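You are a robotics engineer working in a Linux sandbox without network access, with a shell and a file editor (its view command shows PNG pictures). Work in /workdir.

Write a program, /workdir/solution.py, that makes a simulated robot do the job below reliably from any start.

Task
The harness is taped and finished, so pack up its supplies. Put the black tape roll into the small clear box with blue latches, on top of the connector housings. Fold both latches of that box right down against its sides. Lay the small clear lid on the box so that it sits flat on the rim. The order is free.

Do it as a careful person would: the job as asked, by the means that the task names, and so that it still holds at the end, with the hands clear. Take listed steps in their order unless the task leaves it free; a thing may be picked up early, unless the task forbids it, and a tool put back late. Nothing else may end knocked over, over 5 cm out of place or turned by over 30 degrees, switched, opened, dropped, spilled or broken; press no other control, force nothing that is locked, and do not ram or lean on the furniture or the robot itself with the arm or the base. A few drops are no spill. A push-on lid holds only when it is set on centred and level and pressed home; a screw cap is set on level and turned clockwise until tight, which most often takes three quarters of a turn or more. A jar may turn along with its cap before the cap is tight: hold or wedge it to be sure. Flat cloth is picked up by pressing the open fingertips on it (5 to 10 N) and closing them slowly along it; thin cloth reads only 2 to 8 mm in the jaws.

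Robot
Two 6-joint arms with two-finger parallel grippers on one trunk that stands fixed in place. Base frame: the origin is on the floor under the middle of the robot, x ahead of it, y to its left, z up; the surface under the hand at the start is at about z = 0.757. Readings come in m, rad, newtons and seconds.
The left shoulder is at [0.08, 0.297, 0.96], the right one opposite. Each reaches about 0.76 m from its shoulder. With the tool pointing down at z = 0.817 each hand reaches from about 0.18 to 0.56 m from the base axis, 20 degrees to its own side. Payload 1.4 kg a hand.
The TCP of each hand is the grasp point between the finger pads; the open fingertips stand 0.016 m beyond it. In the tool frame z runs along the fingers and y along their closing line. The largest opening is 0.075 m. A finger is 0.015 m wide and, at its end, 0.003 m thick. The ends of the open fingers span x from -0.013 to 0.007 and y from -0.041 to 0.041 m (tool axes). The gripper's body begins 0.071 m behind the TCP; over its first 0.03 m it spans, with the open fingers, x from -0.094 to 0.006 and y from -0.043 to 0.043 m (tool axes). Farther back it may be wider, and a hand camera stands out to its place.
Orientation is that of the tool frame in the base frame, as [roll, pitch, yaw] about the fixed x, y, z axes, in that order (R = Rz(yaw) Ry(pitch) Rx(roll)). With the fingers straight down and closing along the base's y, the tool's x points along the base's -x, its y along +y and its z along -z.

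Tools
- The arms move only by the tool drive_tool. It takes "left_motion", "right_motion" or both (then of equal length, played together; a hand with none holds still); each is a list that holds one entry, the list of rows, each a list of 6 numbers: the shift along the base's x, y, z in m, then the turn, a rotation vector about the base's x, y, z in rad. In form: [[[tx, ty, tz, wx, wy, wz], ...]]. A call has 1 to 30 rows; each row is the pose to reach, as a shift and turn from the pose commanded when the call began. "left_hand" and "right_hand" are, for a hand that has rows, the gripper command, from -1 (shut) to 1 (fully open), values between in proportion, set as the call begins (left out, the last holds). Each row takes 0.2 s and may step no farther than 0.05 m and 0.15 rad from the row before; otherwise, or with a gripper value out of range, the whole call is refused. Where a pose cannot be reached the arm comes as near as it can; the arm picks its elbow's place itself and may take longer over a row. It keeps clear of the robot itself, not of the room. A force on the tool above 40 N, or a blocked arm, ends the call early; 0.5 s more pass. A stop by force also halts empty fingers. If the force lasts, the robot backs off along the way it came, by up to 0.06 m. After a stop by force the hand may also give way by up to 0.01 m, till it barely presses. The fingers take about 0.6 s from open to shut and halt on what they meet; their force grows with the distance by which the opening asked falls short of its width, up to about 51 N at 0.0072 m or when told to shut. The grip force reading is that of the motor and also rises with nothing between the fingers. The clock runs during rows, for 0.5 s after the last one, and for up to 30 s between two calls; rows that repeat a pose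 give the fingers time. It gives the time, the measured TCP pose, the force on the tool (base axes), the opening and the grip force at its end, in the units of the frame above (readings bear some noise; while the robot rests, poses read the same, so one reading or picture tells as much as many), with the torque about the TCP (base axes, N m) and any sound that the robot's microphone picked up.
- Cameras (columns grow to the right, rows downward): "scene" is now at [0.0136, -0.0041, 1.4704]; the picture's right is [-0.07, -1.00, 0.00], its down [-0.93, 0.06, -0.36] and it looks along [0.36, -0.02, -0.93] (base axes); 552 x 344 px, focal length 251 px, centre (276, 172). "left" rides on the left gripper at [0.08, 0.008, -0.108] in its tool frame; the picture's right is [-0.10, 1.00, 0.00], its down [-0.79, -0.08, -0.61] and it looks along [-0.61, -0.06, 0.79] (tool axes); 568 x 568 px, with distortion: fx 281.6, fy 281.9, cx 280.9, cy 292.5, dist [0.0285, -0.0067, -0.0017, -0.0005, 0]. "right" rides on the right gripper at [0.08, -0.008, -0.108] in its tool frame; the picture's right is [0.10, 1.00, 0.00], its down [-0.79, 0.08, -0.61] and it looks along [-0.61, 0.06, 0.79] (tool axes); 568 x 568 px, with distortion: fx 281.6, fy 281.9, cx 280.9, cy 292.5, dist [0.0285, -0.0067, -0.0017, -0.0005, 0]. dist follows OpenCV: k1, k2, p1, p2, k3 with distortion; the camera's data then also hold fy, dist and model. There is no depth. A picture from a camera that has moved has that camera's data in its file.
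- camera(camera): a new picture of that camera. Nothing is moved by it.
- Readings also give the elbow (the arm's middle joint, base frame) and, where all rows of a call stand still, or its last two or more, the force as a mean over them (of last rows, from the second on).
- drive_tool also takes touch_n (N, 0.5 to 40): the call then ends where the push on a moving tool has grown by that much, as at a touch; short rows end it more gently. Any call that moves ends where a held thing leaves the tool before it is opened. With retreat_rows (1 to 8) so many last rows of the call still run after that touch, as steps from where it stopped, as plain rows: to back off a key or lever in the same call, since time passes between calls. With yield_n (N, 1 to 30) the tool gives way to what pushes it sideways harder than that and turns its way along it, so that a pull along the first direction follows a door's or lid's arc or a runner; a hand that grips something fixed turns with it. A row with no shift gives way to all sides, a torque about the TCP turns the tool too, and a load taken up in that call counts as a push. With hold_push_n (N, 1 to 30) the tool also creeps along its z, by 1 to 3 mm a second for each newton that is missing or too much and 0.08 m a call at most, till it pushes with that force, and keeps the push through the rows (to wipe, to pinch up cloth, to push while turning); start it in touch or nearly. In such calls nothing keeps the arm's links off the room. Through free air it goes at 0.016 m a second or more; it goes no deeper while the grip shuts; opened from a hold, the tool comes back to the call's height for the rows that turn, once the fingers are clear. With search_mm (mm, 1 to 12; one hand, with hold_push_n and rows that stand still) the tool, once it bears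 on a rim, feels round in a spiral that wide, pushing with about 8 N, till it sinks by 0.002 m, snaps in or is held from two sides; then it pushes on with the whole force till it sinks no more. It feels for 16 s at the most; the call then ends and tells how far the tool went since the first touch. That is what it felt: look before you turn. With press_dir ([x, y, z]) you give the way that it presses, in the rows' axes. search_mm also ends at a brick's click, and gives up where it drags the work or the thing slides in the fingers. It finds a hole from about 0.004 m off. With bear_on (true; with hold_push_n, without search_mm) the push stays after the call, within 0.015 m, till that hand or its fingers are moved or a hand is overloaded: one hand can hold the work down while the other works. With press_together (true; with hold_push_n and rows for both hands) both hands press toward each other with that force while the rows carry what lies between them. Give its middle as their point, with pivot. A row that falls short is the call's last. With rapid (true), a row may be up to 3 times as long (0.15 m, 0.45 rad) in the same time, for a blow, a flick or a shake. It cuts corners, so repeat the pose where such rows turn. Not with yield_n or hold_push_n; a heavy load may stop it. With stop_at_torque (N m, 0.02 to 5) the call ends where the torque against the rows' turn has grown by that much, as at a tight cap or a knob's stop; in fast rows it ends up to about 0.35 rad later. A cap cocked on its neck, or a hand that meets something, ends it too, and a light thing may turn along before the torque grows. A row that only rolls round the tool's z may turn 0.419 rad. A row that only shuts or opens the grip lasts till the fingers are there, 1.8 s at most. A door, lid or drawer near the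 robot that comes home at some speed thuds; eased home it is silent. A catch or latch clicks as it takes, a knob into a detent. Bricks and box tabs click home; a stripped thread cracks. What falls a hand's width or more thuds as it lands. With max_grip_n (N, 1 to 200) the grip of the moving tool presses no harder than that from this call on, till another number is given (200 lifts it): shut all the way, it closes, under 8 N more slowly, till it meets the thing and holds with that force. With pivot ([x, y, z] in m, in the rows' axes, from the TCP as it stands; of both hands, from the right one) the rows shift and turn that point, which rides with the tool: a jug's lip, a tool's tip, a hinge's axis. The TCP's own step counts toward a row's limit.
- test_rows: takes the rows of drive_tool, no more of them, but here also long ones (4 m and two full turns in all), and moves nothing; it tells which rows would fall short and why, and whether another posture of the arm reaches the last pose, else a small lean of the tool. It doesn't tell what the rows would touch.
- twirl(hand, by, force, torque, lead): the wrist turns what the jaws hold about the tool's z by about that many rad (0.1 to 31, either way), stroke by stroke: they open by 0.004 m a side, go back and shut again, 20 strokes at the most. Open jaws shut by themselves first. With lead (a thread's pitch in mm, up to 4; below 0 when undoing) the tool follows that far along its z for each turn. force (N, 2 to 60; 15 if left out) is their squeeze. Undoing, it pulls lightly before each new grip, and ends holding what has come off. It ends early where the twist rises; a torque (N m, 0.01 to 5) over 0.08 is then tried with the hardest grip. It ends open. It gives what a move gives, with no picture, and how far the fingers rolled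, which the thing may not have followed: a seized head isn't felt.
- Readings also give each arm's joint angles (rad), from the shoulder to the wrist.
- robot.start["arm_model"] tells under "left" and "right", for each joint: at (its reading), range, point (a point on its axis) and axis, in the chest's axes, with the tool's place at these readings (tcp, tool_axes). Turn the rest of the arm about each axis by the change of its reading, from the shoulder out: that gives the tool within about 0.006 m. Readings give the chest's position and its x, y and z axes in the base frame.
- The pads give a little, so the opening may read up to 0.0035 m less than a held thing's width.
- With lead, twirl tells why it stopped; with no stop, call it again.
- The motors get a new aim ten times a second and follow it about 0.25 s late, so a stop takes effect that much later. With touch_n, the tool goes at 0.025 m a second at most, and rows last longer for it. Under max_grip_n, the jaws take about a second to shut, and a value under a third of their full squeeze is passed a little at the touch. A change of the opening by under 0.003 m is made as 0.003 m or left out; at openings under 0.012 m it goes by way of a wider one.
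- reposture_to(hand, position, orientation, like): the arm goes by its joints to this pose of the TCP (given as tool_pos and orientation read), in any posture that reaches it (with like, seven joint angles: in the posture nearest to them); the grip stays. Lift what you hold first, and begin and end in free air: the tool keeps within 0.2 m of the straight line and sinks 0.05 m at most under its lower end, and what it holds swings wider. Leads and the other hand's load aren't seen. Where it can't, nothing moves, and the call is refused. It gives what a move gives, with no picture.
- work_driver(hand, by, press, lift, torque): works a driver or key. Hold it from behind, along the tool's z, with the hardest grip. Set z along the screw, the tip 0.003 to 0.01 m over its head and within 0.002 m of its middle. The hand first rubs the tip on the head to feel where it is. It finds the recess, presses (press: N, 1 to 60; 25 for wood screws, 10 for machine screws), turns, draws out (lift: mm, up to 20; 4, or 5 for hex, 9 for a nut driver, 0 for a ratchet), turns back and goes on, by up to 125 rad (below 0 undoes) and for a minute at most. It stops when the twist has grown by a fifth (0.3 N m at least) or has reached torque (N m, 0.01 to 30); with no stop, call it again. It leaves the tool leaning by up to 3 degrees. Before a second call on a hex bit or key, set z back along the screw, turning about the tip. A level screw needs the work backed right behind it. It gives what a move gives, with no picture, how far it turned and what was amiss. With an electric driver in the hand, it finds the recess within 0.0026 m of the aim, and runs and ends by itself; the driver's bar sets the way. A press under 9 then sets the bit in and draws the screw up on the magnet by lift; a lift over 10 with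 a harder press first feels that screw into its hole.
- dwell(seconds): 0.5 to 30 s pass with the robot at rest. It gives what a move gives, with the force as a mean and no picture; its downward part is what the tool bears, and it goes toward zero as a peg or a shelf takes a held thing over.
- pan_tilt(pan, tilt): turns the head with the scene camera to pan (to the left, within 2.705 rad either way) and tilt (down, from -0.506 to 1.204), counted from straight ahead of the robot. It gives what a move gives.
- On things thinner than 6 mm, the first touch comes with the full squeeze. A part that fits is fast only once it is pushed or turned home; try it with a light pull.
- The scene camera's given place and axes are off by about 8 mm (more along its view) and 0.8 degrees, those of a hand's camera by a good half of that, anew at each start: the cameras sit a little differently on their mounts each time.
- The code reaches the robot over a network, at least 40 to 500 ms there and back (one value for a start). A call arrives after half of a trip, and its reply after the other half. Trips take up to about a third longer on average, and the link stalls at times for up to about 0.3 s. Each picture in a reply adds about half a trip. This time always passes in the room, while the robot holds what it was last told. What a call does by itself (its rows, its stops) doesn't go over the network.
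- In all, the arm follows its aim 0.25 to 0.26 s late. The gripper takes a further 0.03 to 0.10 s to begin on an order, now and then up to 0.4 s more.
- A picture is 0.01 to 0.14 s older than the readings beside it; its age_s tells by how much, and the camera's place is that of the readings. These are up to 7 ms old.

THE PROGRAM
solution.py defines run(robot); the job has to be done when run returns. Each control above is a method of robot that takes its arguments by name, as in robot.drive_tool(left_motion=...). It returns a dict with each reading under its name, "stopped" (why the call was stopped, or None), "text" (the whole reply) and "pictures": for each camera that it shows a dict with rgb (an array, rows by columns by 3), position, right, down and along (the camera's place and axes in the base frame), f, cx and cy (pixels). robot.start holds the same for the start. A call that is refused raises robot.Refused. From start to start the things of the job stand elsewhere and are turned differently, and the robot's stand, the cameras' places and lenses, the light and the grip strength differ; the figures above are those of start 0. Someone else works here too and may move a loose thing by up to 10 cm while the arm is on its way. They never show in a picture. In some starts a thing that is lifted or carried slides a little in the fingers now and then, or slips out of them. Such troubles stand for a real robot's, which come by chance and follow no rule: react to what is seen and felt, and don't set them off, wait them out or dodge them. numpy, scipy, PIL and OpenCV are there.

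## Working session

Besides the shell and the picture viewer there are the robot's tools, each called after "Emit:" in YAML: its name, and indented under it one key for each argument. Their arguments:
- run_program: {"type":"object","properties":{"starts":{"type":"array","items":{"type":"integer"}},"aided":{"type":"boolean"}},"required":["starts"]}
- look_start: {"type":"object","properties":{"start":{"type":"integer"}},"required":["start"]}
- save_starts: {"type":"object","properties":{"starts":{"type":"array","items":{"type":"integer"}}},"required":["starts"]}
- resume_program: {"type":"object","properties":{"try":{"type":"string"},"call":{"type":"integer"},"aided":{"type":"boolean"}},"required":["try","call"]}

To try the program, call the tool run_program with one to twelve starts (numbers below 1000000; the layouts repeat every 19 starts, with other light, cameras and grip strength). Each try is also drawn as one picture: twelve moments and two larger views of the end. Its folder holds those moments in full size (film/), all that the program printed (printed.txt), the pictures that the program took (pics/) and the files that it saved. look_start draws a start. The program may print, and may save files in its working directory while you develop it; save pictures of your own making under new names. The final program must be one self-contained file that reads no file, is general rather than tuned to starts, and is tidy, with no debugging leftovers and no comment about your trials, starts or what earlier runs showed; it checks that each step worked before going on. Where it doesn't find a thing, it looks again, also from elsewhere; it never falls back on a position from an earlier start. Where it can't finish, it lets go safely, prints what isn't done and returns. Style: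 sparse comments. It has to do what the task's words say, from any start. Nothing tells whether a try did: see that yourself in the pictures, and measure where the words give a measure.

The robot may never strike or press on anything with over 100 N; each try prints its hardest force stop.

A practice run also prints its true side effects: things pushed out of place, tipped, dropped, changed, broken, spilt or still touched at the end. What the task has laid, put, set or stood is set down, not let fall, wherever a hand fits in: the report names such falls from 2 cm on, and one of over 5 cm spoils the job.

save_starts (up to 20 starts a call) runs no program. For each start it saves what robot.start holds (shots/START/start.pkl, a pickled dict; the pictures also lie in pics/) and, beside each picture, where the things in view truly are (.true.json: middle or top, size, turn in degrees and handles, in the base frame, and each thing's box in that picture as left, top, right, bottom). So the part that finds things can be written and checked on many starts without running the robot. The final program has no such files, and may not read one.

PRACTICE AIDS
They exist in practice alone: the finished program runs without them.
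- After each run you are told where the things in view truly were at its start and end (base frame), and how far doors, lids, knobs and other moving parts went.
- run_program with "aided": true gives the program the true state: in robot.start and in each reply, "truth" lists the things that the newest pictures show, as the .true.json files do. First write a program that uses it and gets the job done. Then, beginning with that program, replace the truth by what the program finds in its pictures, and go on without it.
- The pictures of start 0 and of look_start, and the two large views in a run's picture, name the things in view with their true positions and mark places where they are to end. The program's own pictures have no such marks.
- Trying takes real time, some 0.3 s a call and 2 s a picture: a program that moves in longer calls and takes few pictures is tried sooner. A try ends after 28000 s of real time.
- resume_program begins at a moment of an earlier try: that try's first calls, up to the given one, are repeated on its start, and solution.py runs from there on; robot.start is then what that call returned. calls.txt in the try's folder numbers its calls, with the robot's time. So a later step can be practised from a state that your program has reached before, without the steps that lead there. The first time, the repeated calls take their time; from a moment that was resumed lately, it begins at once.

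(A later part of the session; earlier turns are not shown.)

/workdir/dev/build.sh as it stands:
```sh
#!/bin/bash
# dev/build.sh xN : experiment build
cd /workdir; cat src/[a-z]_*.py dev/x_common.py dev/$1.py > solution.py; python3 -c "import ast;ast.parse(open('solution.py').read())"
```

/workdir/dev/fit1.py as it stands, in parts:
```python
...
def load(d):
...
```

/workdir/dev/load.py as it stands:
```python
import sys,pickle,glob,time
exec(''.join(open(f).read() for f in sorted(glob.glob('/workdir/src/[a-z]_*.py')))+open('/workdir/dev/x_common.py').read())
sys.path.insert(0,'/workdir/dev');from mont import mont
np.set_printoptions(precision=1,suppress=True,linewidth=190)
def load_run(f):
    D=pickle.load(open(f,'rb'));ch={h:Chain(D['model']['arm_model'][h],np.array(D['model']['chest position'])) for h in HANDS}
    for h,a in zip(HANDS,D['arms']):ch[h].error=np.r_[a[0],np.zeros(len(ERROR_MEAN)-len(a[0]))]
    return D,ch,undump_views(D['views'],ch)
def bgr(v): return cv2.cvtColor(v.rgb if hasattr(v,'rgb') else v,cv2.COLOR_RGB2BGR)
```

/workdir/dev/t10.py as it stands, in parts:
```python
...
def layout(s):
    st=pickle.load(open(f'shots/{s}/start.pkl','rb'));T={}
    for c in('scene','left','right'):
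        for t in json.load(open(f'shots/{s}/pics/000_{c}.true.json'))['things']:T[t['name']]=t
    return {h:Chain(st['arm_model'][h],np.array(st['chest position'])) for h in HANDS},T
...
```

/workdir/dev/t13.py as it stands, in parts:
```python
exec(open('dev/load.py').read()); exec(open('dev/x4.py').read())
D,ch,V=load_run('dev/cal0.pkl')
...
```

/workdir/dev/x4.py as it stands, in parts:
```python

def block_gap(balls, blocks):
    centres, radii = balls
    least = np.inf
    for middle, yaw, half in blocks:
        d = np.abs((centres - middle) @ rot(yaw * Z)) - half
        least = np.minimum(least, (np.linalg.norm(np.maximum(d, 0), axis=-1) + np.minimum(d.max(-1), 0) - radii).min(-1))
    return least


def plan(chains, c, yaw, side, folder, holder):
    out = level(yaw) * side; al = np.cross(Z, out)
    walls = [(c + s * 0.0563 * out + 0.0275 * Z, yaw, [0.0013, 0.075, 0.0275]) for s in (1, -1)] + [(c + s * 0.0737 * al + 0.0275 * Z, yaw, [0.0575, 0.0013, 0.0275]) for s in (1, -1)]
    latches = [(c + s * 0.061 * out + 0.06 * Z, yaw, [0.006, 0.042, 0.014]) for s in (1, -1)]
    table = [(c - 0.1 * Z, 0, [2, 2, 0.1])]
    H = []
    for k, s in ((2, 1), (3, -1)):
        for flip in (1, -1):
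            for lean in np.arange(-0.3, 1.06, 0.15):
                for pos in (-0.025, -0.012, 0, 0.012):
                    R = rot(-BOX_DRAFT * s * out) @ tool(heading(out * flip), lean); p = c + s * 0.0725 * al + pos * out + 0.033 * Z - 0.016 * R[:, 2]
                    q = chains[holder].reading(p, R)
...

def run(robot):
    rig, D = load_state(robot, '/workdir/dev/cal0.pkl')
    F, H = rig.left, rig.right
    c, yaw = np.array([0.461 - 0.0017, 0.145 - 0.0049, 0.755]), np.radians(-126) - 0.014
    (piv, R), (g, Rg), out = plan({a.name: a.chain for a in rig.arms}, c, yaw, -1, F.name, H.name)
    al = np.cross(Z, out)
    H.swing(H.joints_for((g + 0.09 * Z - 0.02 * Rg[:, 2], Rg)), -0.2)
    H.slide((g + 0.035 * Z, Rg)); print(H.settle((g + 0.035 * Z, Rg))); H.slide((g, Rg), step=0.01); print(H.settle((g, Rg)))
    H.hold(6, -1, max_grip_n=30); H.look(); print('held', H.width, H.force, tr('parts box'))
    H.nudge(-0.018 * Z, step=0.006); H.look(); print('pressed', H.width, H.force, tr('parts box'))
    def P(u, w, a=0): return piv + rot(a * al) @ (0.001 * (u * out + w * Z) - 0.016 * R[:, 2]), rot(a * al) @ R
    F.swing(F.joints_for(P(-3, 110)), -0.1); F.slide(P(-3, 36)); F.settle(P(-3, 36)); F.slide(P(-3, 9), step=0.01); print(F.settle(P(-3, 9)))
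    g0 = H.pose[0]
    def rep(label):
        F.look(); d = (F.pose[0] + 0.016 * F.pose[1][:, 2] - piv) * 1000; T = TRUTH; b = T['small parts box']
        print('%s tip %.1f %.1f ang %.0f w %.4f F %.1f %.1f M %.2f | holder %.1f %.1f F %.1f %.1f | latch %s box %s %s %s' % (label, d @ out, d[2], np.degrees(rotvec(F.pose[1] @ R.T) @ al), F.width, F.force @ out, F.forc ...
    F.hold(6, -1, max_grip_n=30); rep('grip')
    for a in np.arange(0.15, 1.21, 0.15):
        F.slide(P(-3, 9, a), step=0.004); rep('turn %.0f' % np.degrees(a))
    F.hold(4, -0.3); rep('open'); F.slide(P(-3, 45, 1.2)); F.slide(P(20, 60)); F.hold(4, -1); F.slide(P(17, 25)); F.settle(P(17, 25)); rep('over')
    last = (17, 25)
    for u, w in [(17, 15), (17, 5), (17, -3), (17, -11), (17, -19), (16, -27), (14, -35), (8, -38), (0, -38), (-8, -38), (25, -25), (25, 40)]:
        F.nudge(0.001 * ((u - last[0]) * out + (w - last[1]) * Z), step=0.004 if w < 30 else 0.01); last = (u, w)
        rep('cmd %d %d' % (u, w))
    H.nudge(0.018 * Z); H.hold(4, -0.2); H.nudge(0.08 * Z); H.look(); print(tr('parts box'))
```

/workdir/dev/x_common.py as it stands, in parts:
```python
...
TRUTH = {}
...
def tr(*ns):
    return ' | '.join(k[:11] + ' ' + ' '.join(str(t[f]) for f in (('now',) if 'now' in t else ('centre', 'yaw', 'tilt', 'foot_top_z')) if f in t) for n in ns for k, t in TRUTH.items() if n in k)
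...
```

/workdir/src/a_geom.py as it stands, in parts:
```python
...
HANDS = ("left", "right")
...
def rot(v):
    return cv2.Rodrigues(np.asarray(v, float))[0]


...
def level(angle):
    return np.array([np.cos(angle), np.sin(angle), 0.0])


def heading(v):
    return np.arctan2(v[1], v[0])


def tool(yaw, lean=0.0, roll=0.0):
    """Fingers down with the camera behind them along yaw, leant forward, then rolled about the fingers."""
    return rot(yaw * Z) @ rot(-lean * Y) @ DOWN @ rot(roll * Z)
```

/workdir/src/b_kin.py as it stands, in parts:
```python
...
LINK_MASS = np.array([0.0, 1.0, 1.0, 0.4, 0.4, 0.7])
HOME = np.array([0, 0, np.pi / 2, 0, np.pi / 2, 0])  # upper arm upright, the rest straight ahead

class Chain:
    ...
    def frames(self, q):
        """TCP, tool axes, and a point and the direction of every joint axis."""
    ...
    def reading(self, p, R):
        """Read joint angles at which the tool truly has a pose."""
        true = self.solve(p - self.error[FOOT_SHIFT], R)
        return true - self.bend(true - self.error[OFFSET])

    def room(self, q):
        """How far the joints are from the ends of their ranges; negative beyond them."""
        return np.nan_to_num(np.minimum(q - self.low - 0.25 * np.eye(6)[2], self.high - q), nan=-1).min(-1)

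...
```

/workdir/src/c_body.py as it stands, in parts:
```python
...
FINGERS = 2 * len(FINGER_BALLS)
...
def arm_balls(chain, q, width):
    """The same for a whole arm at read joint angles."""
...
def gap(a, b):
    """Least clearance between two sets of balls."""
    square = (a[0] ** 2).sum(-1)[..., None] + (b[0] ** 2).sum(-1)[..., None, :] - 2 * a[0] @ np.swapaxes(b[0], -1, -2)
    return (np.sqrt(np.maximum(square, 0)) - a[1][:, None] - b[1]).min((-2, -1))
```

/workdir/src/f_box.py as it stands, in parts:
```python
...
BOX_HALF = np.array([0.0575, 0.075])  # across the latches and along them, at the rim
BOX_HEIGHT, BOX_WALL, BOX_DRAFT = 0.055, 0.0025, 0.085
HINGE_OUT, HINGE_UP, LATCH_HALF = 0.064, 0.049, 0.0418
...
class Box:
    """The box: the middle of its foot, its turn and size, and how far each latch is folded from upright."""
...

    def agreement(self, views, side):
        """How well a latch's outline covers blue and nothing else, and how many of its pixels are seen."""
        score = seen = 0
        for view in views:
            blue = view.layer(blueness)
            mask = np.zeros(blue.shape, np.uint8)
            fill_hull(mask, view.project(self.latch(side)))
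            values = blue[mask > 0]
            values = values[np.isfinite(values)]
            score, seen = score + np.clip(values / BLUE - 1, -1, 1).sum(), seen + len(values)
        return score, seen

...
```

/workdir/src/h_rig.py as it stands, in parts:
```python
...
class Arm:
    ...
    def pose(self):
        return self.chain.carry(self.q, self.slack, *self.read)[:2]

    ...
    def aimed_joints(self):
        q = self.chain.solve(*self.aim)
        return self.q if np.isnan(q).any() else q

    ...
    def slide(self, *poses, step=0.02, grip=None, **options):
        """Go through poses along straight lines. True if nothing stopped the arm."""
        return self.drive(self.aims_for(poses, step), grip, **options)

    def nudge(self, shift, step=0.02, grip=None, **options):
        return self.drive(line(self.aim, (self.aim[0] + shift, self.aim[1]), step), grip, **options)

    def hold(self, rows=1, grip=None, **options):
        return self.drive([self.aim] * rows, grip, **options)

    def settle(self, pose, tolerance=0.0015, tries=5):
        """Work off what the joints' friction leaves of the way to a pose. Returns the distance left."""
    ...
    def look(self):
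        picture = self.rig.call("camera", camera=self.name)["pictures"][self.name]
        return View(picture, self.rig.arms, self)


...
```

```bash
cd /workdir && python3 - <<'EOF'
s=open('dev/x4.py').read()
i=s.index("    F.hold(6, -1, max_grip_n=30); rep('grip')")
s=s[:i]+'''    F.hold(6, -1, max_grip_n=30); rep('grip')
    for a in (0.3, 0.6, 0.9, 1.2, 1.3):
        F.slide(P(-3, 9, a), step=0.004); rep('turn %.0f' % np.degrees(a))
    F.hold(4, -0.3); rep('open'); F.slide(P(-3, 45, 1.3)); F.slide(P(20, 60)); F.hold(4, -1); F.slide(P(19, 25)); F.settle(P(19, 25)); rep('over')
    last = (19, 25)
    for u, w in [(21, 0), (23, -15), (25, -30), (25, -40), (25, -50), (25, -60), (25, -70), (24, -80), (20, -90), (15, -100), (5, -105), (-5, -105), (-20, -105), (10, -20), (25, -15), (25, 40)]:
        F.nudge(0.001 * ((u - last[0]) * out + (w - last[1]) * Z), step=0.004 if w < -25 else 0.01); last = (u, w)
        rep('cmd %d %d' % (u, w))
        if TRUTH['small parts box']['tilt'] > 12: break
    pickle.dump(LOG, open('log.pkl', 'wb'))
    H.nudge(0.018 * Z); H.hold(4, -0.2); H.nudge(0.08 * Z); H.look(); print(tr('parts box'))
'''
s=s.replace("        F.look(); d =", "        r = rig.last; LOG.append([(a.aimed_joints(), a.q, a.force, np.array(r.get(a.name + '_moment', [np.nan] * 3))) for a in rig.arms])\n        F.look(); d =").replace("np.dot(rig.last.get(", "np.dot(r.get(").replace("def run(robot):","LOG = []\ndef run(robot):").replace("H.nudge(-0.018 * Z","H.nudge(-0.03 * Z").replace("H.nudge(0.018 * Z","H.nudge(0.03 * Z")
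open('dev/x5.py','w').write(s)
EOF
dev/build.sh x5
```

```text
(no output)
```

Emit:
resume_program:
  try: "008_start0"
  call: 65
  aided: true

```text
start 0: the program ran to its end; ended at 232 s after 87 calls; force stops 0; side effects: none; picture: runs/014_start0/film.png
truly, at the start (base frame, m): left latch of the small parts box middle [0.498, 0.196, 0.821], turned to 180.0 degrees (shut 0.0, open 180.0); right latch of the small parts box middle [0.424, 0.094, 0.821], turned to 180.0 degrees (shut 0.0, open 180.0); insulating tape middle [0.48, -0.212, 0.766], turned 19.0 degrees; small parts box middle [0.461, 0.145, 0.785], turned -126.0 degrees; small box lid middle [0.388, -0.03, 0.767], turned 120.0 degrees; small box rim top [0.461, 0.145, 0.812], turned -126.0 degrees; connector housing middle [0.423, 0.172, 0.766], turned 141.0 degrees; connector housing middle [0.406, 0.147, 0.766], turned 162.0 degrees; connector housing middle [0.441, 0.197, 0.766], turned -125.0 degrees; connector housing middle [0.448, 0.154, 0.766], turned -107.0 degrees; connector housing middle [0.43, 0.13, 0.766], turned -27.0 degrees; connector housing middle [0.466, 0.179, 0.766], turned 123.0 degrees; connector housing middle [0.473, 0.136, 0.766], turned -126.0 degrees; connector housing middle [0.455, 0.112, 0.766], turned -17.0 degrees; connector housing middle [0.491, 0.161, 0.766], turned 32.0 degrees; small black harness plug middle [0.504, 0.304, 0.76], turned 137.0 degrees
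truly, at the end (base frame, m): left latch of the small parts box middle [0.493, 0.22, 0.798], turned to 50.2 degrees (shut 0.0, open 180.0); right latch of the small parts box middle [0.417, 0.104, 0.821], turned to 180.0 degrees (shut 0.0, open 180.0); insulating tape middle [0.48, -0.212, 0.766], turned 19.0 degrees; small parts box middle [0.451, 0.156, 0.785], turned -123.0 degrees; small box lid middle [0.388, -0.03, 0.767], turned 120.0 degrees; small box rim top [0.451, 0.156, 0.812], turned -123.0 degrees; 6-way harness connector middle [0.53, 0.22, 0.762], turned -129.0 degrees; connector housing middle [0.48, 0.174, 0.766], turned 35.0 degrees; connector housing middle [0.454, 0.19, 0.766], turned 126.0 degrees; black-sleeved harness branch middle [0.528, 0.269, 0.759]; connector housing middle [0.506, 0.157, 0.766], turned -9.0 degrees; connector housing middle [0.472, 0.107, 0.766], turned -147.0 degrees; connector housing middle [0.489, 0.132, 0.766], turned -55.0 degrees; connector housing middle [0.428, 0.207, 0.766], turned -122.0 degrees; connector housing middle [0.463, 0.148, 0.766], turned -124.0 degrees; connector housing middle [0.447, 0.124, 0.766], turned -14.0 degrees
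truly, parts that move: left latch of the small parts box turns from 0 (shut) to 180 (open) degrees: 180 at the start, 50.2 to 180 on the way, 50.2 at the end; right latch of the small parts box turns from 0 (shut) to 180 (open) degrees: 180 at the start, 180 to 180 on the way, 180 at the end; tester power switch turns from -22 (shut) to 22 (open) degrees: -22 at the start, -22 to -22 on the way, -22 at the end; test button slides from 0 (shut) to 4 (open) mm: -0 at the start, -0 to -0 on the way, -0 at the end
| holder 1.4 -0.9 F -1.6 4.2 | latch 107.6 box [0.467, 0.152, 0.785] -126.0 0
over tip 18.8 23.3 ang 0 w 0.0000 F 0.5 -2.5 M 0.04 | holder 1.6 -0.5 F -2.1 4.4 | latch 107.6 box [0.467, 0.153, 0.785] -126.0 0
cmd 21 0 tip 21.4 13.6 ang -1 w 0.0000 F 0.2 2.6 M -0.05 | holder 1.7 -0.5 F -1.6 4.8 | latch 107.6 box [0.467, 0.153, 0.785] -126.0 0
cmd 23 -15 tip 24.8 10.1 ang -2 w 0.0000 F -1.7 4.7 M -0.01 | holder 1.6 -0.8 F -1.5 3.9 | latch 107.6 box [0.467, 0.153, 0.785] -126.0 0
cmd 25 -30 tip 25.8 9.1 ang -2 w 0.0000 F -2.6 6.6 M 0.01 | holder 1.6 -1.0 F -0.7 5.0 | latch 107.6 box [0.467, 0.153, 0.785] -126.0 0
cmd 25 -40 tip 28.1 8.5 ang -2 w 0.0000 F -3.7 8.2 M 0.00 | holder 1.7 -1.0 F -1.6 4.2 | latch 107.5 box [0.467, 0.153, 0.785] -126.0 0
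cmd 25 -50 tip 27.5 7.4 ang -3 w 0.0000 F -3.6 9.4 M -0.01 | holder 1.8 -1.1 F -1.1 4.7 | latch 107.4 box [0.468, 0.153, 0.785] -126.0 0
cmd 25 -60 tip 27.2 2.9 ang -3 w 0.0000 F -2.4 9.6 M 0.07 | holder 2.0 -1.1 F -1.1 4.6 | latch 105.6 box [0.467, 0.153, 0.785] -126.0 0
cmd 25 -70 tip 27.8 -1.0 ang -4 w 0.0000 F -3.2 11.7 M 0.05 | holder 2.4 -1.5 F -1.1 4.4 | latch 99.2 box [0.468, 0.153, 0.785] -126.0 0
cmd 24 -80 tip 29.9 -5.3 ang -4 w 0.0000 F -2.5 13.4 M 0.11 | holder 2.5 -1.5 F -1.1 3.7 | latch 88.6 box [0.468, 0.153, 0.785] -126.0 0
cmd 20 -90 tip 30.8 -10.1 ang -5 w 0.0000 F -1.7 12.9 M 0.13 | holder 2.6 -1.5 F -0.9 3.9 | latch 74.4 box [0.468, 0.153, 0.785] -126.0 0
cmd 15 -100 tip 30.4 -16.0 ang -5 w 0.0000 F -1.8 15.2 M 0.12 | holder 2.7 -1.5 F -0.9 4.9 | latch 57.3 box [0.468, 0.153, 0.785] -126.0 0
cmd 5 -105 tip 28.1 -18.4 ang -6 w 0.0000 F -1.2 14.6 M 0.10 | holder 2.7 -1.3 F -0.9 4.3 | latch 50.9 box [0.469, 0.153, 0.785] -126.0 0
cmd -5 -105 tip 28.1 -19.3 ang -8 w 0.0000 F 1.9 12.2 M 0.03 | holder 2.8 -1.2 F -1.0 5.4 | latch 50.5 box [0.469, 0.153, 0.785] -126.0 0
cmd -20 -105 tip 27.3 -19.1 ang -10 w 0.0000 F 4.6 11.0 M 0.05 | holder 2.9 -1.2 F -1.7 4.3 | latch 50.3 box [0.469, 0.153, 0.785] -126.0 0
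cmd 10 -20 tip 20.6 -5.4 ang -3 w 0.0000 F 0.1 -2.1 M -0.10 | holder 3.2 -1.0 F -2.3 5.4 | latch 50.2 box [0.447, 0.162, 0.785] -120.0 0
cmd 25 -15 tip 23.8 -5.4 ang -1 w 0.0000 F -2.9 0.1 M -0.09 | holder 3.9 -1.0 F -1.3 4.6 | latch 50.2 box [0.451, 0.162, 0.785] -122.0 0
cmd 25 40 tip 23.3 40.5 ang -0 w 0.0000 F 2.5 -3.7 M -0.02 | holder 3.8 -1.1 F -1.4 4.4 | latch 50.2 box [0.451, 0.162, 0.785] -122.0 0
left latch  50.2 | right latch 180.0 | small parts [0.451, 0.156, 0.785] -123.0 0 [0.757, 0.812]
```

```bash
cd /workdir && cat runs/014_start0/printed.txt | head -22
```

```text
3 19
3 19 [40.659  79.4312 91.508  98.897 ] [-100.   75.    0.] [-100.      100.       75.       -1.2       0.4244]
0.0018493107152544918
0.0029532504643488126
held 0.0025 [ 1.1 -0.1  0.1] left latch  180.0 | right latch 180.0 | small parts [0.462, 0.145, 0.786] -125.0 1 [0.757, 0.814]
pressed 0.0025 [-5.  -4.3  6.2] left latch  180.0 | right latch 180.0 | small parts [0.465, 0.15, 0.786] -125.0 2 [0.757, 0.816]
0.0014768478657117658
grip tip 1.7 8.5 ang -1 w 0.0105 F 1.4 0.6 M 0.12 | holder 0.2 -0.0 F -6.3 6.6 | latch 180.0 box [0.466, 0.151, 0.786] -125.0 2
turn 17 tip 5.4 5.5 ang 15 w 0.0109 F -4.5 0.0 M -0.45 | holder 0.7 -1.3 F -3.4 5.6 | latch 171.9 box [0.467, 0.152, 0.785] -126.0 0
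turn 34 tip 8.1 6.2 ang 33 w 0.0093 F -3.2 0.3 M -0.13 | holder 0.9 -1.2 F -2.3 4.7 | latch 150.1 box [0.467, 0.152, 0.785] -126.0 0
turn 52 tip 10.5 5.3 ang 49 w 0.0087 F -3.3 0.9 M -0.22 | holder 1.0 -1.2 F -0.7 4.5 | latch 131.0 box [0.467, 0.152, 0.785] -126.0 0
turn 69 tip 11.4 4.5 ang 67 w 0.0087 F -4.5 1.9 M -0.09 | holder 1.1 -1.2 F -0.6 4.5 | latch 113.3 box [0.467, 0.152, 0.785] -126.0 0
turn 74 tip 11.8 4.2 ang 72 w 0.0087 F -2.2 1.2 M -0.17 | holder 1.2 -1.0 F -1.7 4.7 | latch 107.7 box [0.467, 0.152, 0.785] -126.0 0
open tip 9.6 1.3 ang 74 w 0.0267 F 0.6 0.5 M -0.07 | holder 1.4 -0.9 F -1.6 4.2 | latch 107.6 box [0.467, 0.152, 0.785] -126.0 0
over tip 18.8 23.3 ang 0 w 0.0000 F 0.5 -2.5 M 0.04 | holder 1.6 -0.5 F -2.1 4.4 | latch 107.6 box [0.467, 0.153, 0.785] -126.0 0
cmd 21 0 tip 21.4 13.6 ang -1 w 0.0000 F 0.2 2.6 M -0.05 | holder 1.7 -0.5 F -1.6 4.8 | latch 107.6 box [0.467, 0.153, 0.785] -126.0 0
cmd 23 -15 tip 24.8 10.1 ang -2 w 0.0000 F -1.7 4.7 M -0.01 | holder 1.6 -0.8 F -1.5 3.9 | latch 107.6 box [0.467, 0.153, 0.785] -126.0 0
cmd 25 -30 tip 25.8 9.1 ang -2 w 0.0000 F -2.6 6.6 M 0.01 | holder 1.6 -1.0 F -0.7 5.0 | latch 107.6 box [0.467, 0.153, 0.785] -126.0 0
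cmd 25 -40 tip 28.1 8.5 ang -2 w 0.0000 F -3.7 8.2 M 0.00 | holder 1.7 -1.0 F -1.6 4.2 | latch 107.5 box [0.467, 0.153, 0.785] -126.0 0
cmd 25 -50 tip 27.5 7.4 ang -3 w 0.0000 F -3.6 9.4 M -0.01 | holder 1.8 -1.1 F -1.1 4.7 | latch 107.4 box [0.468, 0.153, 0.785] -126.0 0
cmd 25 -60 tip 27.2 2.9 ang -3 w 0.0000 F -2.4 9.6 M 0.07 | holder 2.0 -1.1 F -1.1 4.6 | latch 105.6 box [0.467, 0.153, 0.785] -126.0 0
cmd 25 -70 tip 27.8 -1.0 ang -4 w 0.0000 F -3.2 11.7 M 0.05 | holder 2.4 -1.5 F -1.1 4.4 | latch 99.2 box [0.468, 0.153, 0.785] -126.0 0
```

```bash
cd /workdir && cat > dev/t15.py <<'EOF'
exec(open('dev/load.py').read())
np.set_printoptions(precision=3)
D,ch,V=load_run('dev/cal0.pkl')
LOG=pickle.load(open('runs/014_start0/log.pkl','rb'))
dq=[];tau=[]
for rec in LOG:
    for (aim,q,F,M),h in zip(rec,HANDS):
        p,R,pts,ax=ch[h].frames(q)
        t=-(np.cross(ax,p-pts)@F+ax@M)
        dq.append(aim-q);tau.append(t)
        if h=='left':print(h,aim-q,t)
dq=np.array(dq);tau=np.array(tau)
for j in range(6):
    A=np.c_[dq[:,j],np.ones(len(dq))];k=np.linalg.lstsq(A,tau[:,j],rcond=None)[0];print(j,k,np.std(A@k-tau[:,j]),np.ptp(dq[:,j]))
EOF
python3 dev/t15.py
```

```text
left [ 0.004 -0.013 -0.002  0.003 -0.014  0.003] [0.177 0.469 0.873 0.434 0.049 0.049]
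left [-0.005  0.012 -0.014  0.022 -0.039  0.03 ] [-1.141 -0.444 -1.665 -0.826  0.173  0.101]
left [-0.     0.014 -0.007  0.014 -0.025  0.02 ] [-0.691 -0.325 -1.302 -0.695  0.271  0.039]
left [-0.     0.021 -0.013  0.026 -0.027  0.013] [-0.882 -0.032 -0.903 -0.518  0.177  0.05 ]
left [ 0.001  0.027 -0.023  0.041 -0.022 -0.016] [-1.346  0.188 -0.804 -0.608  0.307 -0.116]
left [ 0.004  0.021 -0.002  0.016 -0.023  0.004] [-0.47   0.213 -0.357 -0.264  0.013  0.05 ]
left [ 0.004  0.016 -0.018  0.03  -0.013 -0.017] [ 0.337  0.215  0.097 -0.018 -0.049 -0.009]
left [ 0.006 -0.018 -0.008  0.006  0.002  0.004] [-0.12  -0.942 -0.302 -0.029 -0.041  0.006]
left [-0.001  0.01   0.001 -0.003 -0.001 -0.   ] [ 0.419  0.956  0.322  0.045 -0.084  0.054]
left [-0.003  0.024  0.008  0.022  0.01  -0.004] [-0.449  1.8    0.794  0.215  0.31  -0.082]
left [-0.005  0.038  0.014  0.05   0.04  -0.007] [-0.791  2.595  1.094  0.368  0.57  -0.102]
left [-0.009  0.046  0.02   0.073  0.056 -0.007] [-1.276  3.316  1.459  0.572  0.788 -0.144]
left [-0.012  0.055  0.026  0.093  0.071 -0.007] [-1.18   3.941  1.815  0.814  0.815 -0.129]
left [-0.017  0.057  0.029  0.115  0.078 -0.009] [-1.259  4.374  2.779  1.3    0.844 -0.084]
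left [-0.019  0.068  0.03   0.117  0.078 -0.009] [-1.547  5.26   3.121  1.495  1.025 -0.072]
left [-0.017  0.075  0.03   0.13   0.08  -0.013] [-0.748  5.857  3.108  1.535  0.854 -0.11 ]
left [-0.008  0.079  0.034  0.143  0.083 -0.01 ] [-0.491  5.719  3.13   1.598  0.761 -0.062]
left [-0.002  0.083  0.037  0.148  0.086 -0.01 ] [-0.017  6.459  2.974  1.643  0.723 -0.059]
left [ 0.006  0.082  0.041  0.161  0.065 -0.003] [0.156 6.3   3.03  1.755 0.548 0.   ]
left [0.01  0.076 0.04  0.19  0.024 0.009] [ 1.244  5.7    3.504  1.963 -0.097  0.181]
left [ 0.024  0.064  0.05   0.203 -0.019  0.025] [ 2.264  5.346  3.705  2.022 -0.505  0.344]
left [ 0.001 -0.008  0.006  0.07  -0.025  0.004] [ 0.053 -0.726 -0.336 -0.058 -0.147  0.002]
left [-0.005  0.002 -0.003  0.017 -0.011 -0.007] [-0.725 -0.295 -1.02  -0.504  0.256 -0.116]
left [-0.    -0.016 -0.004  0.005 -0.006 -0.003] [ 0.31  -1.093  0.381  0.547 -0.303  0.091]
0 [77.407 -0.078] 0.42211290991146416 0.04337400730861561
1 [78.171 -0.392] 0.5796824923994212 0.1008622747879016
2 [75.439  0.243] 0.4614515662376152 0.0726911218768358
3 [10.11  -0.043] 0.3657738762967197 0.2204870975748638
4 [8.029 0.144] 0.17505765667433507 0.1246036743857627
5 [10.87  -0.026] 0.06924428607908688 0.057500815451031265
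```

```bash
cd /workdir && python3 - <<'EOF'
s=open('src/b_kin.py').read()
s=s.replace("HOME = np","STIFFNESS = np.array([80, 80, 80, 10, 10, 10.0])  # N m per rad between a joint and its aim\nHOME = np")
s=s.replace('''    def room(self, q):''','''    def strained(self, q, force):
        """Aimed joint angles at which the arm, standing at q, pushes with a force at its fingertips."""
        p, R, points, axes = self.frames(q)
        return q + np.cross(axes, (p + R @ TIP)[..., None, :] - points) @ force / STIFFNESS

    def room(self, q):''')
s=s.replace("HOME = np","TIP = np.array([-0.001, 0.0, 0.016])  # between the fingertips, in the tool frame\nHOME = np")
open('src/b_kin.py','w').write(s)
s=open('src/c_body.py').read()
s+='''

def block_gap(balls, blocks):
    """Least clearance between balls and blocks (middle, axes, half sizes)."""
    centres, radii = balls
    least = np.full(centres.shape[:-2], 1.0)
    for middle, axes, half in blocks:
        beyond = np.abs((centres - middle) @ axes) - half
        distance = np.linalg.norm(np.maximum(beyond, 0), axis=-1) + np.minimum(beyond.max(-1), 0)
        least = np.minimum(least, (distance - radii).min(-1))
    return least


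def some(balls, part):
    return balls[0][..., part, :], balls[1][part]


def slab(top):
    return np.array([0.0, 0.0, top - 1]), np.eye(3), np.array([3.0, 3.0, 1.0])
'''
open('src/c_body.py','w').write(s)
s=open('src/f_box.py').read()
s=s.replace('''    def agreement(self''','''    def wall(self, k):
        """Block of a wall: 0 and 2 bear the latches, 1 and 3 are the short ones."""
        out = level(self.yaw + k * np.pi / 2)
        along = np.cross(Z, out)
        axes = rot(BOX_DRAFT * along) @ np.c_[out, along, Z]
        top = self.centre + self.scale * ((BOX_HALF[k % 2] - BOX_WALL / 2) * out + BOX_HEIGHT * Z)
        half = self.scale * np.array([BOX_WALL / 2, BOX_HALF[1 - k % 2], BOX_HEIGHT / 2])
        return top - half[2] * axes[:, 2], axes, half

    def latch_block(self, side):
        out = self.out(side)
        along = np.cross(Z, out)
        axes = rot(self.folded[side] * along) @ np.c_[out, along, Z]
        return self.hinge(side) + axes @ [-0.003, 0, 0.012], axes, np.array([0.005, LATCH_HALF, 0.0135])

    def blocks(self):
        """The four walls, the two latches and the housings."""
        housings = self.centre, rot(self.yaw * Z), np.r_[BOX_HALF - 0.005, 0.014]
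        return [self.wall(k) for k in range(4)] + [self.latch_block(0), self.latch_block(1), housings]

    def agreement(self''')
open('src/f_box.py','w').write(s)
EOF
cat > dev/plan1.py <<'EOF'
def pinch(tip, out, tilt, flip, lean):
    """Pose with the jaws across a wall, the hand tilted outward and leant along it, its lowest corner at tip."""
    along = np.cross(Z, out)
    turn = rot(tilt * along)
    R = turn @ tool(heading(along * flip), lean)
    return tip + 0.007 * abs(np.sin(lean)) * turn[:, 2] - R @ TIP, R


def turned(pose, point, turn):
    Q = rot(turn)
    return point + Q @ (pose[0] - point), Q @ pose[1]


def shortfall(value, enough):
    return np.clip(1 - value / enough, 0, None) ** 2


class Way:
    def __init__(self, arm, poses, q, balls, cost, note):
        self.arm, self.poses, self.q, self.balls, self.cost, self.note = arm, poses, q, balls, cost, note


def ways(arm, drafts, width, blocks, touched, force=None):
    """drafts: (poses, cost, note). The ones that the arm can follow, cheapest first."""
    p, R = (np.array([[pose[i] for pose in poses] for poses, _, _ in drafts]) for i in (0, 1))
    q = arm.chain.reading(p, R)
    room = arm.chain.room(q).min(1)
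    if force is not None:
        room = np.minimum(room, arm.chain.room(arm.chain.strained(q[:, -1], force)) + 0.02)
    index = np.flatnonzero(room > 0.03)
    balls = arm_balls(arm.chain, q[index], width)
    fingers = block_gap(some(balls, slice(FINGERS)), blocks).min(1)
    rest = block_gap(some(balls, slice(FINGERS, None)), blocks + touched).min(1)
    cost = shortfall(room[index], 0.2) + 2 * shortfall(fingers, 0.01) + 3 * shortfall(rest, 0.03)
    found = [Way(arm, drafts[i][0], q[i], (balls[0][j], balls[1]), cost[j] + drafts[i][1], drafts[i][2] + (room[i], fingers[j], rest[j]))
             for j, i in enumerate(index) if fingers[j] > 0.003 and rest[j] > 0.008]
    return sorted(found, key=lambda way: way.cost)


LEANS = np.radians(np.arange(-30, 71, 10))


def split(blocks, touched):
    return [b for i, b in enumerate(blocks) if i not in touched], [blocks[i] for i in touched]


def holds(arm, box, side, others):
    found = []
    for k in (1, 3):
        middle, axes, half = box.wall(k)
        out = level(box.yaw + k * np.pi / 2)
        drafts = []
        for flip, lean, away in itertools.product((1, -1), LEANS, (-0.012, 0, 0.012, 0.024, 0.034)):
            tip = middle + (half[2] - 0.02) * axes[:, 2] - away * box.out(side)
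            grasp = pinch(tip, out, BOX_DRAFT, flip, lean)
            drafts.append(([(grasp[0] + 0.035 * axes[:, 2], grasp[1]), grasp], 0.3 * lean ** 2 + 15 * (0.034 - away), (k, flip, lean, away)))
        blocks, touched = split(box.blocks(), [k])
        found += ways(arm, drafts, 0.024, blocks + others, touched, -10 * Z)
    return sorted(found, key=lambda way: way.cost)


def turns(arm, box, side, others):
    out, hinge = box.out(side), box.hinge(side)
    along = np.cross(Z, out)
    drafts = []
    for flip, lean, shift, first, last in itertools.product((1, -1), LEANS, (-0.025, 0, 0.025), np.radians([0, 15, 30]), np.radians([45, 60, 75])):
        grasp = pinch(hinge + shift * along - 0.003 * out + 0.008 * Z, out, 0, flip, lean)
        poses = [turned(grasp, hinge, a * along) for a in np.linspace(first, last, 4)]
        poses = [(poses[0][0] + 0.03 * Z, poses[0][1])] + poses + [(poses[-1][0] + 0.03 * rot(last * along)[:, 2], poses[-1][1])]
        drafts.append((poses, 0.3 * lean ** 2 + 10 * abs(shift) + 2 * first + 6 * (1.31 - last) ** 2, (flip, lean, shift, first, last)))
    blocks, touched = split(box.blocks(), [2 * side, 4 + side])
    return ways(arm, drafts, 0.03, blocks + others, touched)


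def presses(arm, box, side, others):
    out, hinge = box.out(side), box.hinge(side)
    along = np.cross(Z, out)
    drafts = []
    for flip, lean, shift, tilt in itertools.product((1, -1), LEANS, (-0.025, 0, 0.025), (0.0, 0.1, 0.25)):
        poses = [pinch(hinge + shift * along + u * out + w * Z, out, tilt, flip, lean) for u, w in ((-0.002, 0.045), (0.003, 0), (-0.004, -0.018))]
        drafts.append((poses, 0.8 * lean ** 2 + 10 * abs(shift) + 2 * abs(tilt - 0.1), (flip, lean, shift, tilt)))
    blocks, touched = split(box.blocks(), [2 * side, 4 + side])
    return ways(arm, drafts, 0.036, blocks + others, touched, -18 * Z)


def pair(arms, work, box, side, others):
    best = (np.inf, None, None, 0)
    for worker, holder in (arms, arms[::-1]):
        held = holds(holder, box, side, others)
        if not held:
            continue
        balls = np.array([way.balls[0][-1] for way in held]), held[0].balls[1]
        costs = np.array([way.cost for way in held])
        for way in work(worker, box, side, others)[:40]:
            if way.cost + costs[0] > best[0]:
                break
            gaps = np.min([gap(balls, (centres, way.balls[1])) for centres in way.balls[0]], axis=0)
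            total = np.where(gaps > 0.01, way.cost + costs + 3 * shortfall(gaps, 0.035), np.inf)
            if total.min() < best[0]:
                best = total.min(), way, held[total.argmin()], gaps[total.argmin()]
    return best
EOF
cat > dev/t16.py <<'EOF'
__name__='x'
exec(open('dev/t10.py').read());exec(open('dev/plan1.py').read())
class A:
    def __init__(s,n,c):s.name,s.chain=n,c
def f(w): return '%s c%.1f '%(w.arm.name[0],w.cost)+' '.join('%.2f'%x if abs(x)>0.05 else '%.0fmm'%(x*1e3) for x in w.note)
for s in range(19):
    ch,T=layout(s);b=T['small parts box'];c=np.r_[b['centre'][:2],b['foot_top_z'][0]]
    arms=[A(h,ch[h]) for h in HANDS]
    for side in (0,1):
      for work,fo in((turns,0),(presses,1.2)):
        box=Box(c,np.radians(b['yaw']));box.folded[side]=fo
        t=time.time();cost,w,h,g=pair(arms,work,box,side,[slab(c[2]+0.008)])
        print(s,side,'%4.0f'%np.degrees(heading(box.out(side))),work.__name__[:5],'%.1f'%cost,*((f(w),'|',f(h),'| gap %.0f'%(g*1e3)) if w else ()),'%.1fs'%(time.time()-t))
EOF
export OMP_NUM_THREADS=1 OPENBLAS_NUM_THREADS=1; python3 dev/t16.py
```

```text
0 0 -126 turns 0.7 l c0.6 1.00 0.70 -25mm 0mm 1.31 0.28 24mm 23mm | r c0.1 1.00 1.00 0.70 34mm 0.27 15mm 33mm | gap 39 0.4s
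0 0 -126 press 0.4 r c0.4 1.00 -0.35 0mm 0.25 0.29 10mm 31mm | l c0.0 3.00 1.00 0mm 34mm 0.19 12mm 48mm | gap 31 0.4s
0 1   54 turns 0.9 l c0.6 -1.00 0.87 0mm 0mm 1.05 0.30 33mm 34mm | r c0.2 1.00 1.00 0.52 24mm 0.48 11mm 36mm | gap 41 0.2s
0 1   54 press 0.5 l c0.0 -1.00 0.17 0mm 0.10 0.46 19mm 42mm | r c0.4 3.00 -1.00 0.70 24mm 1.12 7mm 30mm | gap 42 0.1s
1 0  161 turns 0.5 r c0.3 -1.00 0.70 0mm 0mm 1.31 0.22 24mm 23mm | l c0.1 3.00 -1.00 0.52 34mm 1.07 12mm 37mm | gap 27 0.3s
1 0  161 press 0.7 r c0.6 -1.00 0.70 25mm 0.10 0.68 19mm 42mm | l c0.1 3.00 -1.00 0.35 34mm 0.75 9mm 0.05 | gap 44 0.1s
1 1  -19 turns inf 0.1s
1 1  -19 press 1.2 r c1.2 1.00 0.87 -25mm 0mm 0.29 10mm 24mm | l c0.0 3.00 -1.00 0mm 34mm 0.33 12mm 48mm | gap 54 0.1s
2 0 -129 turns 0.7 l c0.5 1.00 0.87 0mm 0mm 1.31 0.24 22mm 20mm | r c0.1 1.00 1.00 0.70 34mm 0.27 15mm 33mm | gap 37 0.3s
2 0 -129 press 0.4 r c0.4 1.00 -0.35 0mm 0.25 0.26 10mm 31mm | l c0.0 3.00 1.00 0mm 34mm 0.19 12mm 48mm | gap 31 0.4s
2 1   51 turns 0.8 l c0.6 -1.00 0.87 0mm 0mm 1.31 0.14 22mm 20mm | r c0.2 1.00 1.00 0.52 24mm 0.47 11mm 36mm | gap 41 0.2s
2 1   51 press 0.5 l c0.0 -1.00 0.17 0mm 0.10 0.22 19mm 42mm | r c0.4 3.00 -1.00 0.70 24mm 1.17 7mm 30mm | gap 41 0.1s
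3 0  163 turns 0.4 r c0.3 -1.00 0.70 0mm 0mm 1.31 0.55 24mm 23mm | l c0.1 3.00 -1.00 0.35 34mm 0.30 9mm 47mm | gap 34 0.3s
3 0  163 press 0.6 r c0.4 -1.00 0.70 0mm 0.10 0.79 19mm 30mm | l c0.1 3.00 -1.00 0.35 34mm 0.30 9mm 0.05 | gap 28 0.2s
3 1  -17 turns inf 0.1s
3 1  -17 press 1.2 r c1.2 1.00 0.87 -25mm 0mm 0.22 10mm 24mm | l c0.0 3.00 -1.00 0.17 34mm 0.43 11mm 44mm | gap 54 0.1s
4 0  -65 turns 0.7 r c0.4 1.00 0.52 -25mm 0mm 1.31 0.34 25mm 25mm | l c0.2 1.00 -1.00 0.52 24mm 0.57 11mm 36mm | gap 31 0.3s
4 0  -65 press 0.7 r c0.5 1.00 0.52 -25mm 0.10 0.87 19mm 41mm | l c0.2 1.00 -1.00 0.35 34mm 0.29 8mm 41mm | gap 31 0.2s
4 1  115 turns 0.5 l c0.0 -1.00 0mm 0mm 0mm 1.31 0.26 26mm 26mm | r c0.2 3.00 -1.00 0.52 24mm 0.54 11mm 36mm | gap 26 0.3s
4 1  115 press 0.3 l c0.0 -1.00 0mm 0mm 0.10 0.38 19mm 41mm | r c0.2 3.00 -1.00 0.52 24mm 0.54 11mm 36mm | gap 32 0.1s
5 0 -122 turns 0.7 r c0.6 1.00 0mm 0mm 0.26 1.31 0.43 27mm 27mm | l c0.0 3.00 1.00 0.17 34mm 0.41 11mm 44mm | gap 29 0.6s
5 0 -122 press 0.4 r c0.3 1.00 -0.17 0mm 0.25 0.22 18mm 34mm | l c0.0 3.00 1.00 0.17 34mm 0.41 11mm 44mm | gap 29 0.4s
5 1   58 turns 0.7 l c0.3 -1.00 0.70 0mm 0mm 1.31 0.22 24mm 23mm | r c0.2 1.00 1.00 0.52 24mm 0.21 11mm 36mm | gap 26 0.2s
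5 1   58 press 0.5 l c0.1 -1.00 0.35 0mm 0.10 0.23 19mm 40mm | r c0.4 3.00 -1.00 0.70 24mm 1.28 7mm 30mm | gap 34 0.1s
6 0 -142 turns 0.5 r c0.5 1.00 -0.35 0mm 0mm 1.05 0.21 29mm 39mm | l c0.0 3.00 1.00 0.17 34mm 0.19 11mm 44mm | gap 31 0.4s
6 0 -142 press 0.4 r c0.3 1.00 -0.17 0mm 0.25 0.72 18mm 34mm | l c0.0 3.00 1.00 0.17 34mm 0.19 11mm 44mm | gap 29 0.5s
6 1   38 turns 0.7 l c0.6 -1.00 0.87 0mm 0mm 1.05 0.23 33mm 34mm | r c0.0 1.00 1.00 0.17 34mm 0.41 11mm 44mm | gap 34 0.2s
6 1   38 press 0.6 l c0.6 -1.00 0.70 25mm 0.10 0.94 19mm 42mm | r c0.0 1.00 1.00 0.17 34mm 0.41 11mm 44mm | gap 37 0.1s
7 0  143 turns 0.9 r c0.6 -1.00 0.70 25mm 0mm 1.31 0.43 24mm 23mm | l c0.3 3.00 -1.00 0.87 34mm 0.65 16mm 25mm | gap 44 0.4s
7 0  143 press 1.1 r c0.6 -1.00 0.70 25mm 0.10 1.23 19mm 42mm | l c0.5 3.00 -1.00 0.87 24mm 0.75 23mm 25mm | gap 37 0.2s
7 1  -37 turns 2.8 r c2.4 1.00 1.05 -25mm 0mm 0.79 0.34 24mm 22mm | l c0.3 3.00 -1.00 0.52 24mm 0.13 11mm 36mm | gap 80 0.2s
7 1  -37 press 0.8 r c0.4 1.00 0.70 0mm 0.10 0.21 19mm 30mm | l c0.3 3.00 -1.00 0.52 24mm 0.13 11mm 36mm | gap 30 0.1s
8 0  159 turns 0.4 r c0.3 -1.00 0.70 0mm 0mm 1.31 0.41 24mm 23mm | l c0.1 3.00 -1.00 0.52 34mm 0.42 12mm 37mm | gap 31 0.3s
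8 0  159 press 0.6 l c0.4 -1.00 -0.35 0mm 0.25 0.58 10mm 31mm | r c0.1 1.00 1.00 0.52 34mm 0.60 12mm 35mm | gap 28 0.2s
8 1  -21 turns inf 0.1s
8 1  -21 press 1.1 r c0.9 1.00 0.87 0mm 0mm 0.29 18mm 24mm | l c0.2 3.00 -1.00 0.35 34mm 0.68 8mm 41mm | gap 35 0.1s
9 0 -113 turns 0.5 r c0.0 1.00 0.17 0mm 0mm 1.31 0.34 27mm 27mm | l c0.4 3.00 1.00 0.70 24mm 0.46 7mm 30mm | gap 36 0.4s
9 0 -113 press 0.3 r c0.0 1.00 0mm 0mm 0.10 0.26 19mm 41mm | l c0.2 3.00 1.00 0.52 24mm 0.54 11mm 36mm | gap 32 0.2s
9 1   67 turns 0.7 l c0.4 -1.00 0.52 25mm 0mm 1.31 0.24 26mm 25mm | r c0.2 1.00 1.00 0.52 24mm 0.36 11mm 36mm | gap 31 0.3s
9 1   67 press 0.6 l c0.1 -1.00 0.35 0mm 0.10 0.63 19mm 41mm | r c0.5 3.00 -1.00 0.70 24mm 1.10 7mm 30mm | gap 34 0.1s
10 0 -113 turns 0.7 r c0.6 1.00 0mm 0mm 0.26 1.31 0.32 26mm 26mm | l c0.0 3.00 1.00 0.17 34mm 0.45 11mm 44mm | gap 29 0.6s
10 0 -113 press 0.4 r c0.1 1.00 0mm 0mm 0.10 0.13 19mm 41mm | l c0.2 3.00 1.00 0.52 24mm 0.26 11mm 36mm | gap 32 0.4s
10 1   67 turns 0.7 l c0.4 -1.00 0.52 25mm 0mm 1.31 0.20 26mm 25mm | r c0.2 1.00 1.00 0.52 24mm 0.35 11mm 36mm | gap 31 0.2s
10 1   67 press 0.3 l c0.0 -1.00 0mm 0mm 0.10 0.28 19mm 41mm | r c0.2 3.00 -1.00 0.52 24mm 1.07 11mm 36mm | gap 32 0.1s
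11 0 -161 turns 0.6 r c0.5 1.00 -0.35 0mm 0mm 1.05 0.19 30mm 39mm | l c0.1 3.00 -1.00 0.35 34mm 0.93 8mm 46mm | gap 31 0.4s
11 0 -161 press 0.5 l c0.5 1.00 0.52 -25mm 0.10 0.87 19mm 41mm | r c0.1 1.00 1.00 0.35 34mm 0.65 9mm 0.05 | gap 34 0.3s
11 1   19 turns 2.2 l c2.2 -1.00 1.05 0mm 0mm 0.79 0.32 36mm 22mm | r c0.0 1.00 1.00 0.17 34mm 0.56 11mm 44mm | gap 46 0.2s
11 1   19 press 0.6 l c0.1 -1.00 0.35 0mm 0.10 0.37 19mm 40mm | r c0.5 3.00 -1.00 0.70 24mm 1.05 7mm 30mm | gap 34 0.1s
12 0  -62 turns 0.7 r c0.4 1.00 0.52 -25mm 0mm 1.31 0.24 26mm 25mm | l c0.2 1.00 -1.00 0.52 24mm 0.42 11mm 36mm | gap 31 0.2s
12 0  -62 press 0.7 r c0.2 1.00 0.52 0mm 0.10 0.68 20mm 36mm | l c0.4 1.00 -1.00 0.70 24mm 0.81 7mm 30mm | gap 33 0.2s
12 1  118 turns 0.5 l c0.0 -1.00 0.17 0mm 0mm 1.31 0.35 27mm 27mm | r c0.4 3.00 -1.00 0.70 24mm 0.42 7mm 30mm | gap 35 0.4s
12 1  118 press 0.3 l c0.0 -1.00 0mm 0mm 0.10 0.29 19mm 41mm | r c0.2 3.00 -1.00 0.52 24mm 0.46 11mm 36mm | gap 31 0.2s
13 0 -113 turns 0.7 r c0.6 1.00 0mm 0mm 0.26 1.31 0.38 27mm 27mm | l c0.0 3.00 1.00 0.17 34mm 0.45 11mm 44mm | gap 29 0.6s
13 0 -113 press 0.4 r c0.3 1.00 0mm 0mm 0.25 0.28 18mm 40mm | l c0.1 3.00 1.00 0.35 34mm 0.36 8mm 41mm | gap 40 0.3s
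13 1   67 turns 0.7 l c0.2 -1.00 0.52 0mm 0mm 1.31 0.19 26mm 25mm | r c0.4 1.00 1.00 0.70 24mm 0.41 7mm 30mm | gap 29 0.2s
13 1   67 press 0.5 l c0.0 -1.00 0.17 0mm 0.10 0.37 19mm 42mm | r c0.4 3.00 -1.00 0.70 24mm 1.26 7mm 30mm | gap 42 0.1s
14 0 -132 turns 1.0 l c0.5 1.00 0.87 0mm 0mm 1.31 0.47 22mm 20mm | r c0.4 1.00 1.00 0.87 34mm 0.14 16mm 25mm | gap 31 0.5s
14 0 -132 press 1.1 l c0.6 1.00 0.70 -25mm 0.10 1.27 19mm 42mm | r c0.5 1.00 1.00 0.87 24mm 0.37 23mm 25mm | gap 33 0.2s
14 1   48 turns 1.3 l c0.9 -1.00 1.05 0mm 0mm 1.31 0.29 20mm 17mm | r c0.5 1.00 1.00 0.70 24mm 0.42 7mm 30mm | gap 68 0.2s
14 1   48 press 0.8 l c0.4 -1.00 0.70 0mm 0.10 0.70 20mm 30mm | r c0.5 1.00 1.00 0.70 24mm 0.42 7mm 30mm | gap 43 0.1s
15 0 -143 turns 0.6 l c0.3 1.00 0.70 0mm 0mm 1.31 0.43 24mm 23mm | r c0.1 1.00 1.00 0.70 34mm 0.74 15mm 33mm | gap 26 0.3s
15 0 -143 press 0.6 r c0.4 1.00 -0.35 0mm 0.25 0.54 10mm 31mm | l c0.1 3.00 -1.00 0.52 34mm 0.88 12mm 34mm | gap 28 0.3s
15 1   37 turns 1.1 l c0.9 -1.00 1.05 0mm 0mm 1.31 0.16 20mm 17mm | r c0.1 1.00 1.00 0.35 34mm 0.44 8mm 41mm | gap 53 0.2s
15 1   37 press 0.7 l c0.5 -1.00 0.52 25mm 0.10 0.69 19mm 41mm | r c0.1 1.00 1.00 0.35 34mm 0.44 8mm 41mm | gap 31 0.1s
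16 0  -96 turns 0.7 r c0.6 1.00 0.17 0mm 0.26 1.31 0.31 27mm 27mm | l c0.1 3.00 1.00 0.35 34mm 0.72 8mm 41mm | gap 35 0.4s
16 0  -96 press 0.5 r c0.3 1.00 0.17 0mm 0.25 0.18 18mm 41mm | l c0.1 3.00 1.00 0.35 34mm 0.72 8mm 41mm | gap 33 0.2s
16 1   84 turns 0.8 l c0.3 -1.00 0.35 -25mm 0mm 1.31 0.21 26mm 26mm | r c0.4 3.00 -1.00 0.70 24mm 1.16 7mm 30mm | gap 33 0.3s
16 1   84 press 0.3 l c0.0 -1.00 0mm 0mm 0.10 0.16 19mm 41mm | r c0.2 3.00 -1.00 0.52 24mm 0.93 11mm 36mm | gap 31 0.1s
17 0 -144 turns 0.4 l c0.3 1.00 0.70 0mm 0mm 1.31 0.44 24mm 23mm | r c0.1 1.00 1.00 0.52 34mm 0.77 12mm 37mm | gap 31 0.3s
17 0 -144 press 0.7 l c0.6 1.00 0.70 -25mm 0.10 0.90 19mm 42mm | r c0.1 1.00 1.00 0.52 34mm 0.77 12mm 34mm | gap 44 0.3s
17 1   36 turns 0.7 l c0.6 -1.00 0.87 0mm 0mm 1.05 0.30 33mm 34mm | r c0.0 1.00 1.00 0.17 34mm 0.38 11mm 44mm | gap 34 0.2s
17 1   36 press 0.5 l c0.1 -1.00 0.35 0mm 0.10 0.43 19mm 40mm | r c0.4 3.00 -1.00 0.70 24mm 1.28 7mm 30mm | gap 34 0.1s
18 0 -115 turns 0.5 r c0.0 1.00 0mm 0mm 0mm 1.31 0.28 26mm 26mm | l c0.4 3.00 1.00 0.70 24mm 0.58 7mm 30mm | gap 45 0.3s
18 0 -115 press 0.3 r c0.0 1.00 0mm 0mm 0.10 0.40 19mm 41mm | l c0.2 3.00 1.00 0.52 24mm 0.52 11mm 36mm | gap 31 0.2s
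18 1   65 turns 0.7 l c0.5 -1.00 0.87 0mm 0mm 1.31 0.55 22mm 21mm | r c0.2 1.00 1.00 0.35 34mm 0.28 8mm 41mm | gap 37 0.2s
18 1   65 press 0.7 l c0.5 -1.00 0.52 25mm 0.10 0.76 19mm 41mm | r c0.2 1.00 1.00 0.35 34mm 0.28 8mm 41mm | gap 31 0.1s
```

Emit:
save_starts:
  starts: [19,20,21,22,23,38,39,40,41,57,58,59,76,77,95,114]

```text
shots/19: start.pkl, pics/000_scene.true.json, pics/000_right.true.json, pics/000_left.true.json
shots/20: start.pkl, pics/000_scene.true.json, pics/000_right.true.json, pics/000_left.true.json
shots/21: start.pkl, pics/000_scene.true.json, pics/000_right.true.json, pics/000_left.true.json
shots/22: start.pkl, pics/000_scene.true.json, pics/000_right.true.json, pics/000_left.true.json
shots/23: start.pkl, pics/000_scene.true.json, pics/000_right.true.json, pics/000_left.true.json
shots/38: start.pkl, pics/000_scene.true.json, pics/000_right.true.json, pics/000_left.true.json
shots/39: start.pkl, pics/000_scene.true.json, pics/000_right.true.json, pics/000_left.true.json
shots/40: start.pkl, pics/000_scene.true.json, pics/000_right.true.json, pics/000_left.true.json
shots/41: start.pkl, pics/000_scene.true.json, pics/000_right.true.json, pics/000_left.true.json
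shots/57: start.pkl, pics/000_scene.true.json, pics/000_right.true.json, pics/000_left.true.json
shots/58: start.pkl, pics/000_scene.true.json, pics/000_right.true.json, pics/000_left.true.json
shots/59: start.pkl, pics/000_scene.true.json, pics/000_right.true.json, pics/000_left.true.json
shots/76: start.pkl, pics/000_scene.true.json, pics/000_right.true.json, pics/000_left.true.json
shots/77: start.pkl, pics/000_scene.true.json, pics/000_right.true.json, pics/000_left.true.json
shots/95: start.pkl, pics/000_scene.true.json, pics/000_right.true.json, pics/000_left.true.json
shots/114: start.pkl, pics/000_scene.true.json, pics/000_right.true.json, pics/000_left.true.json
```

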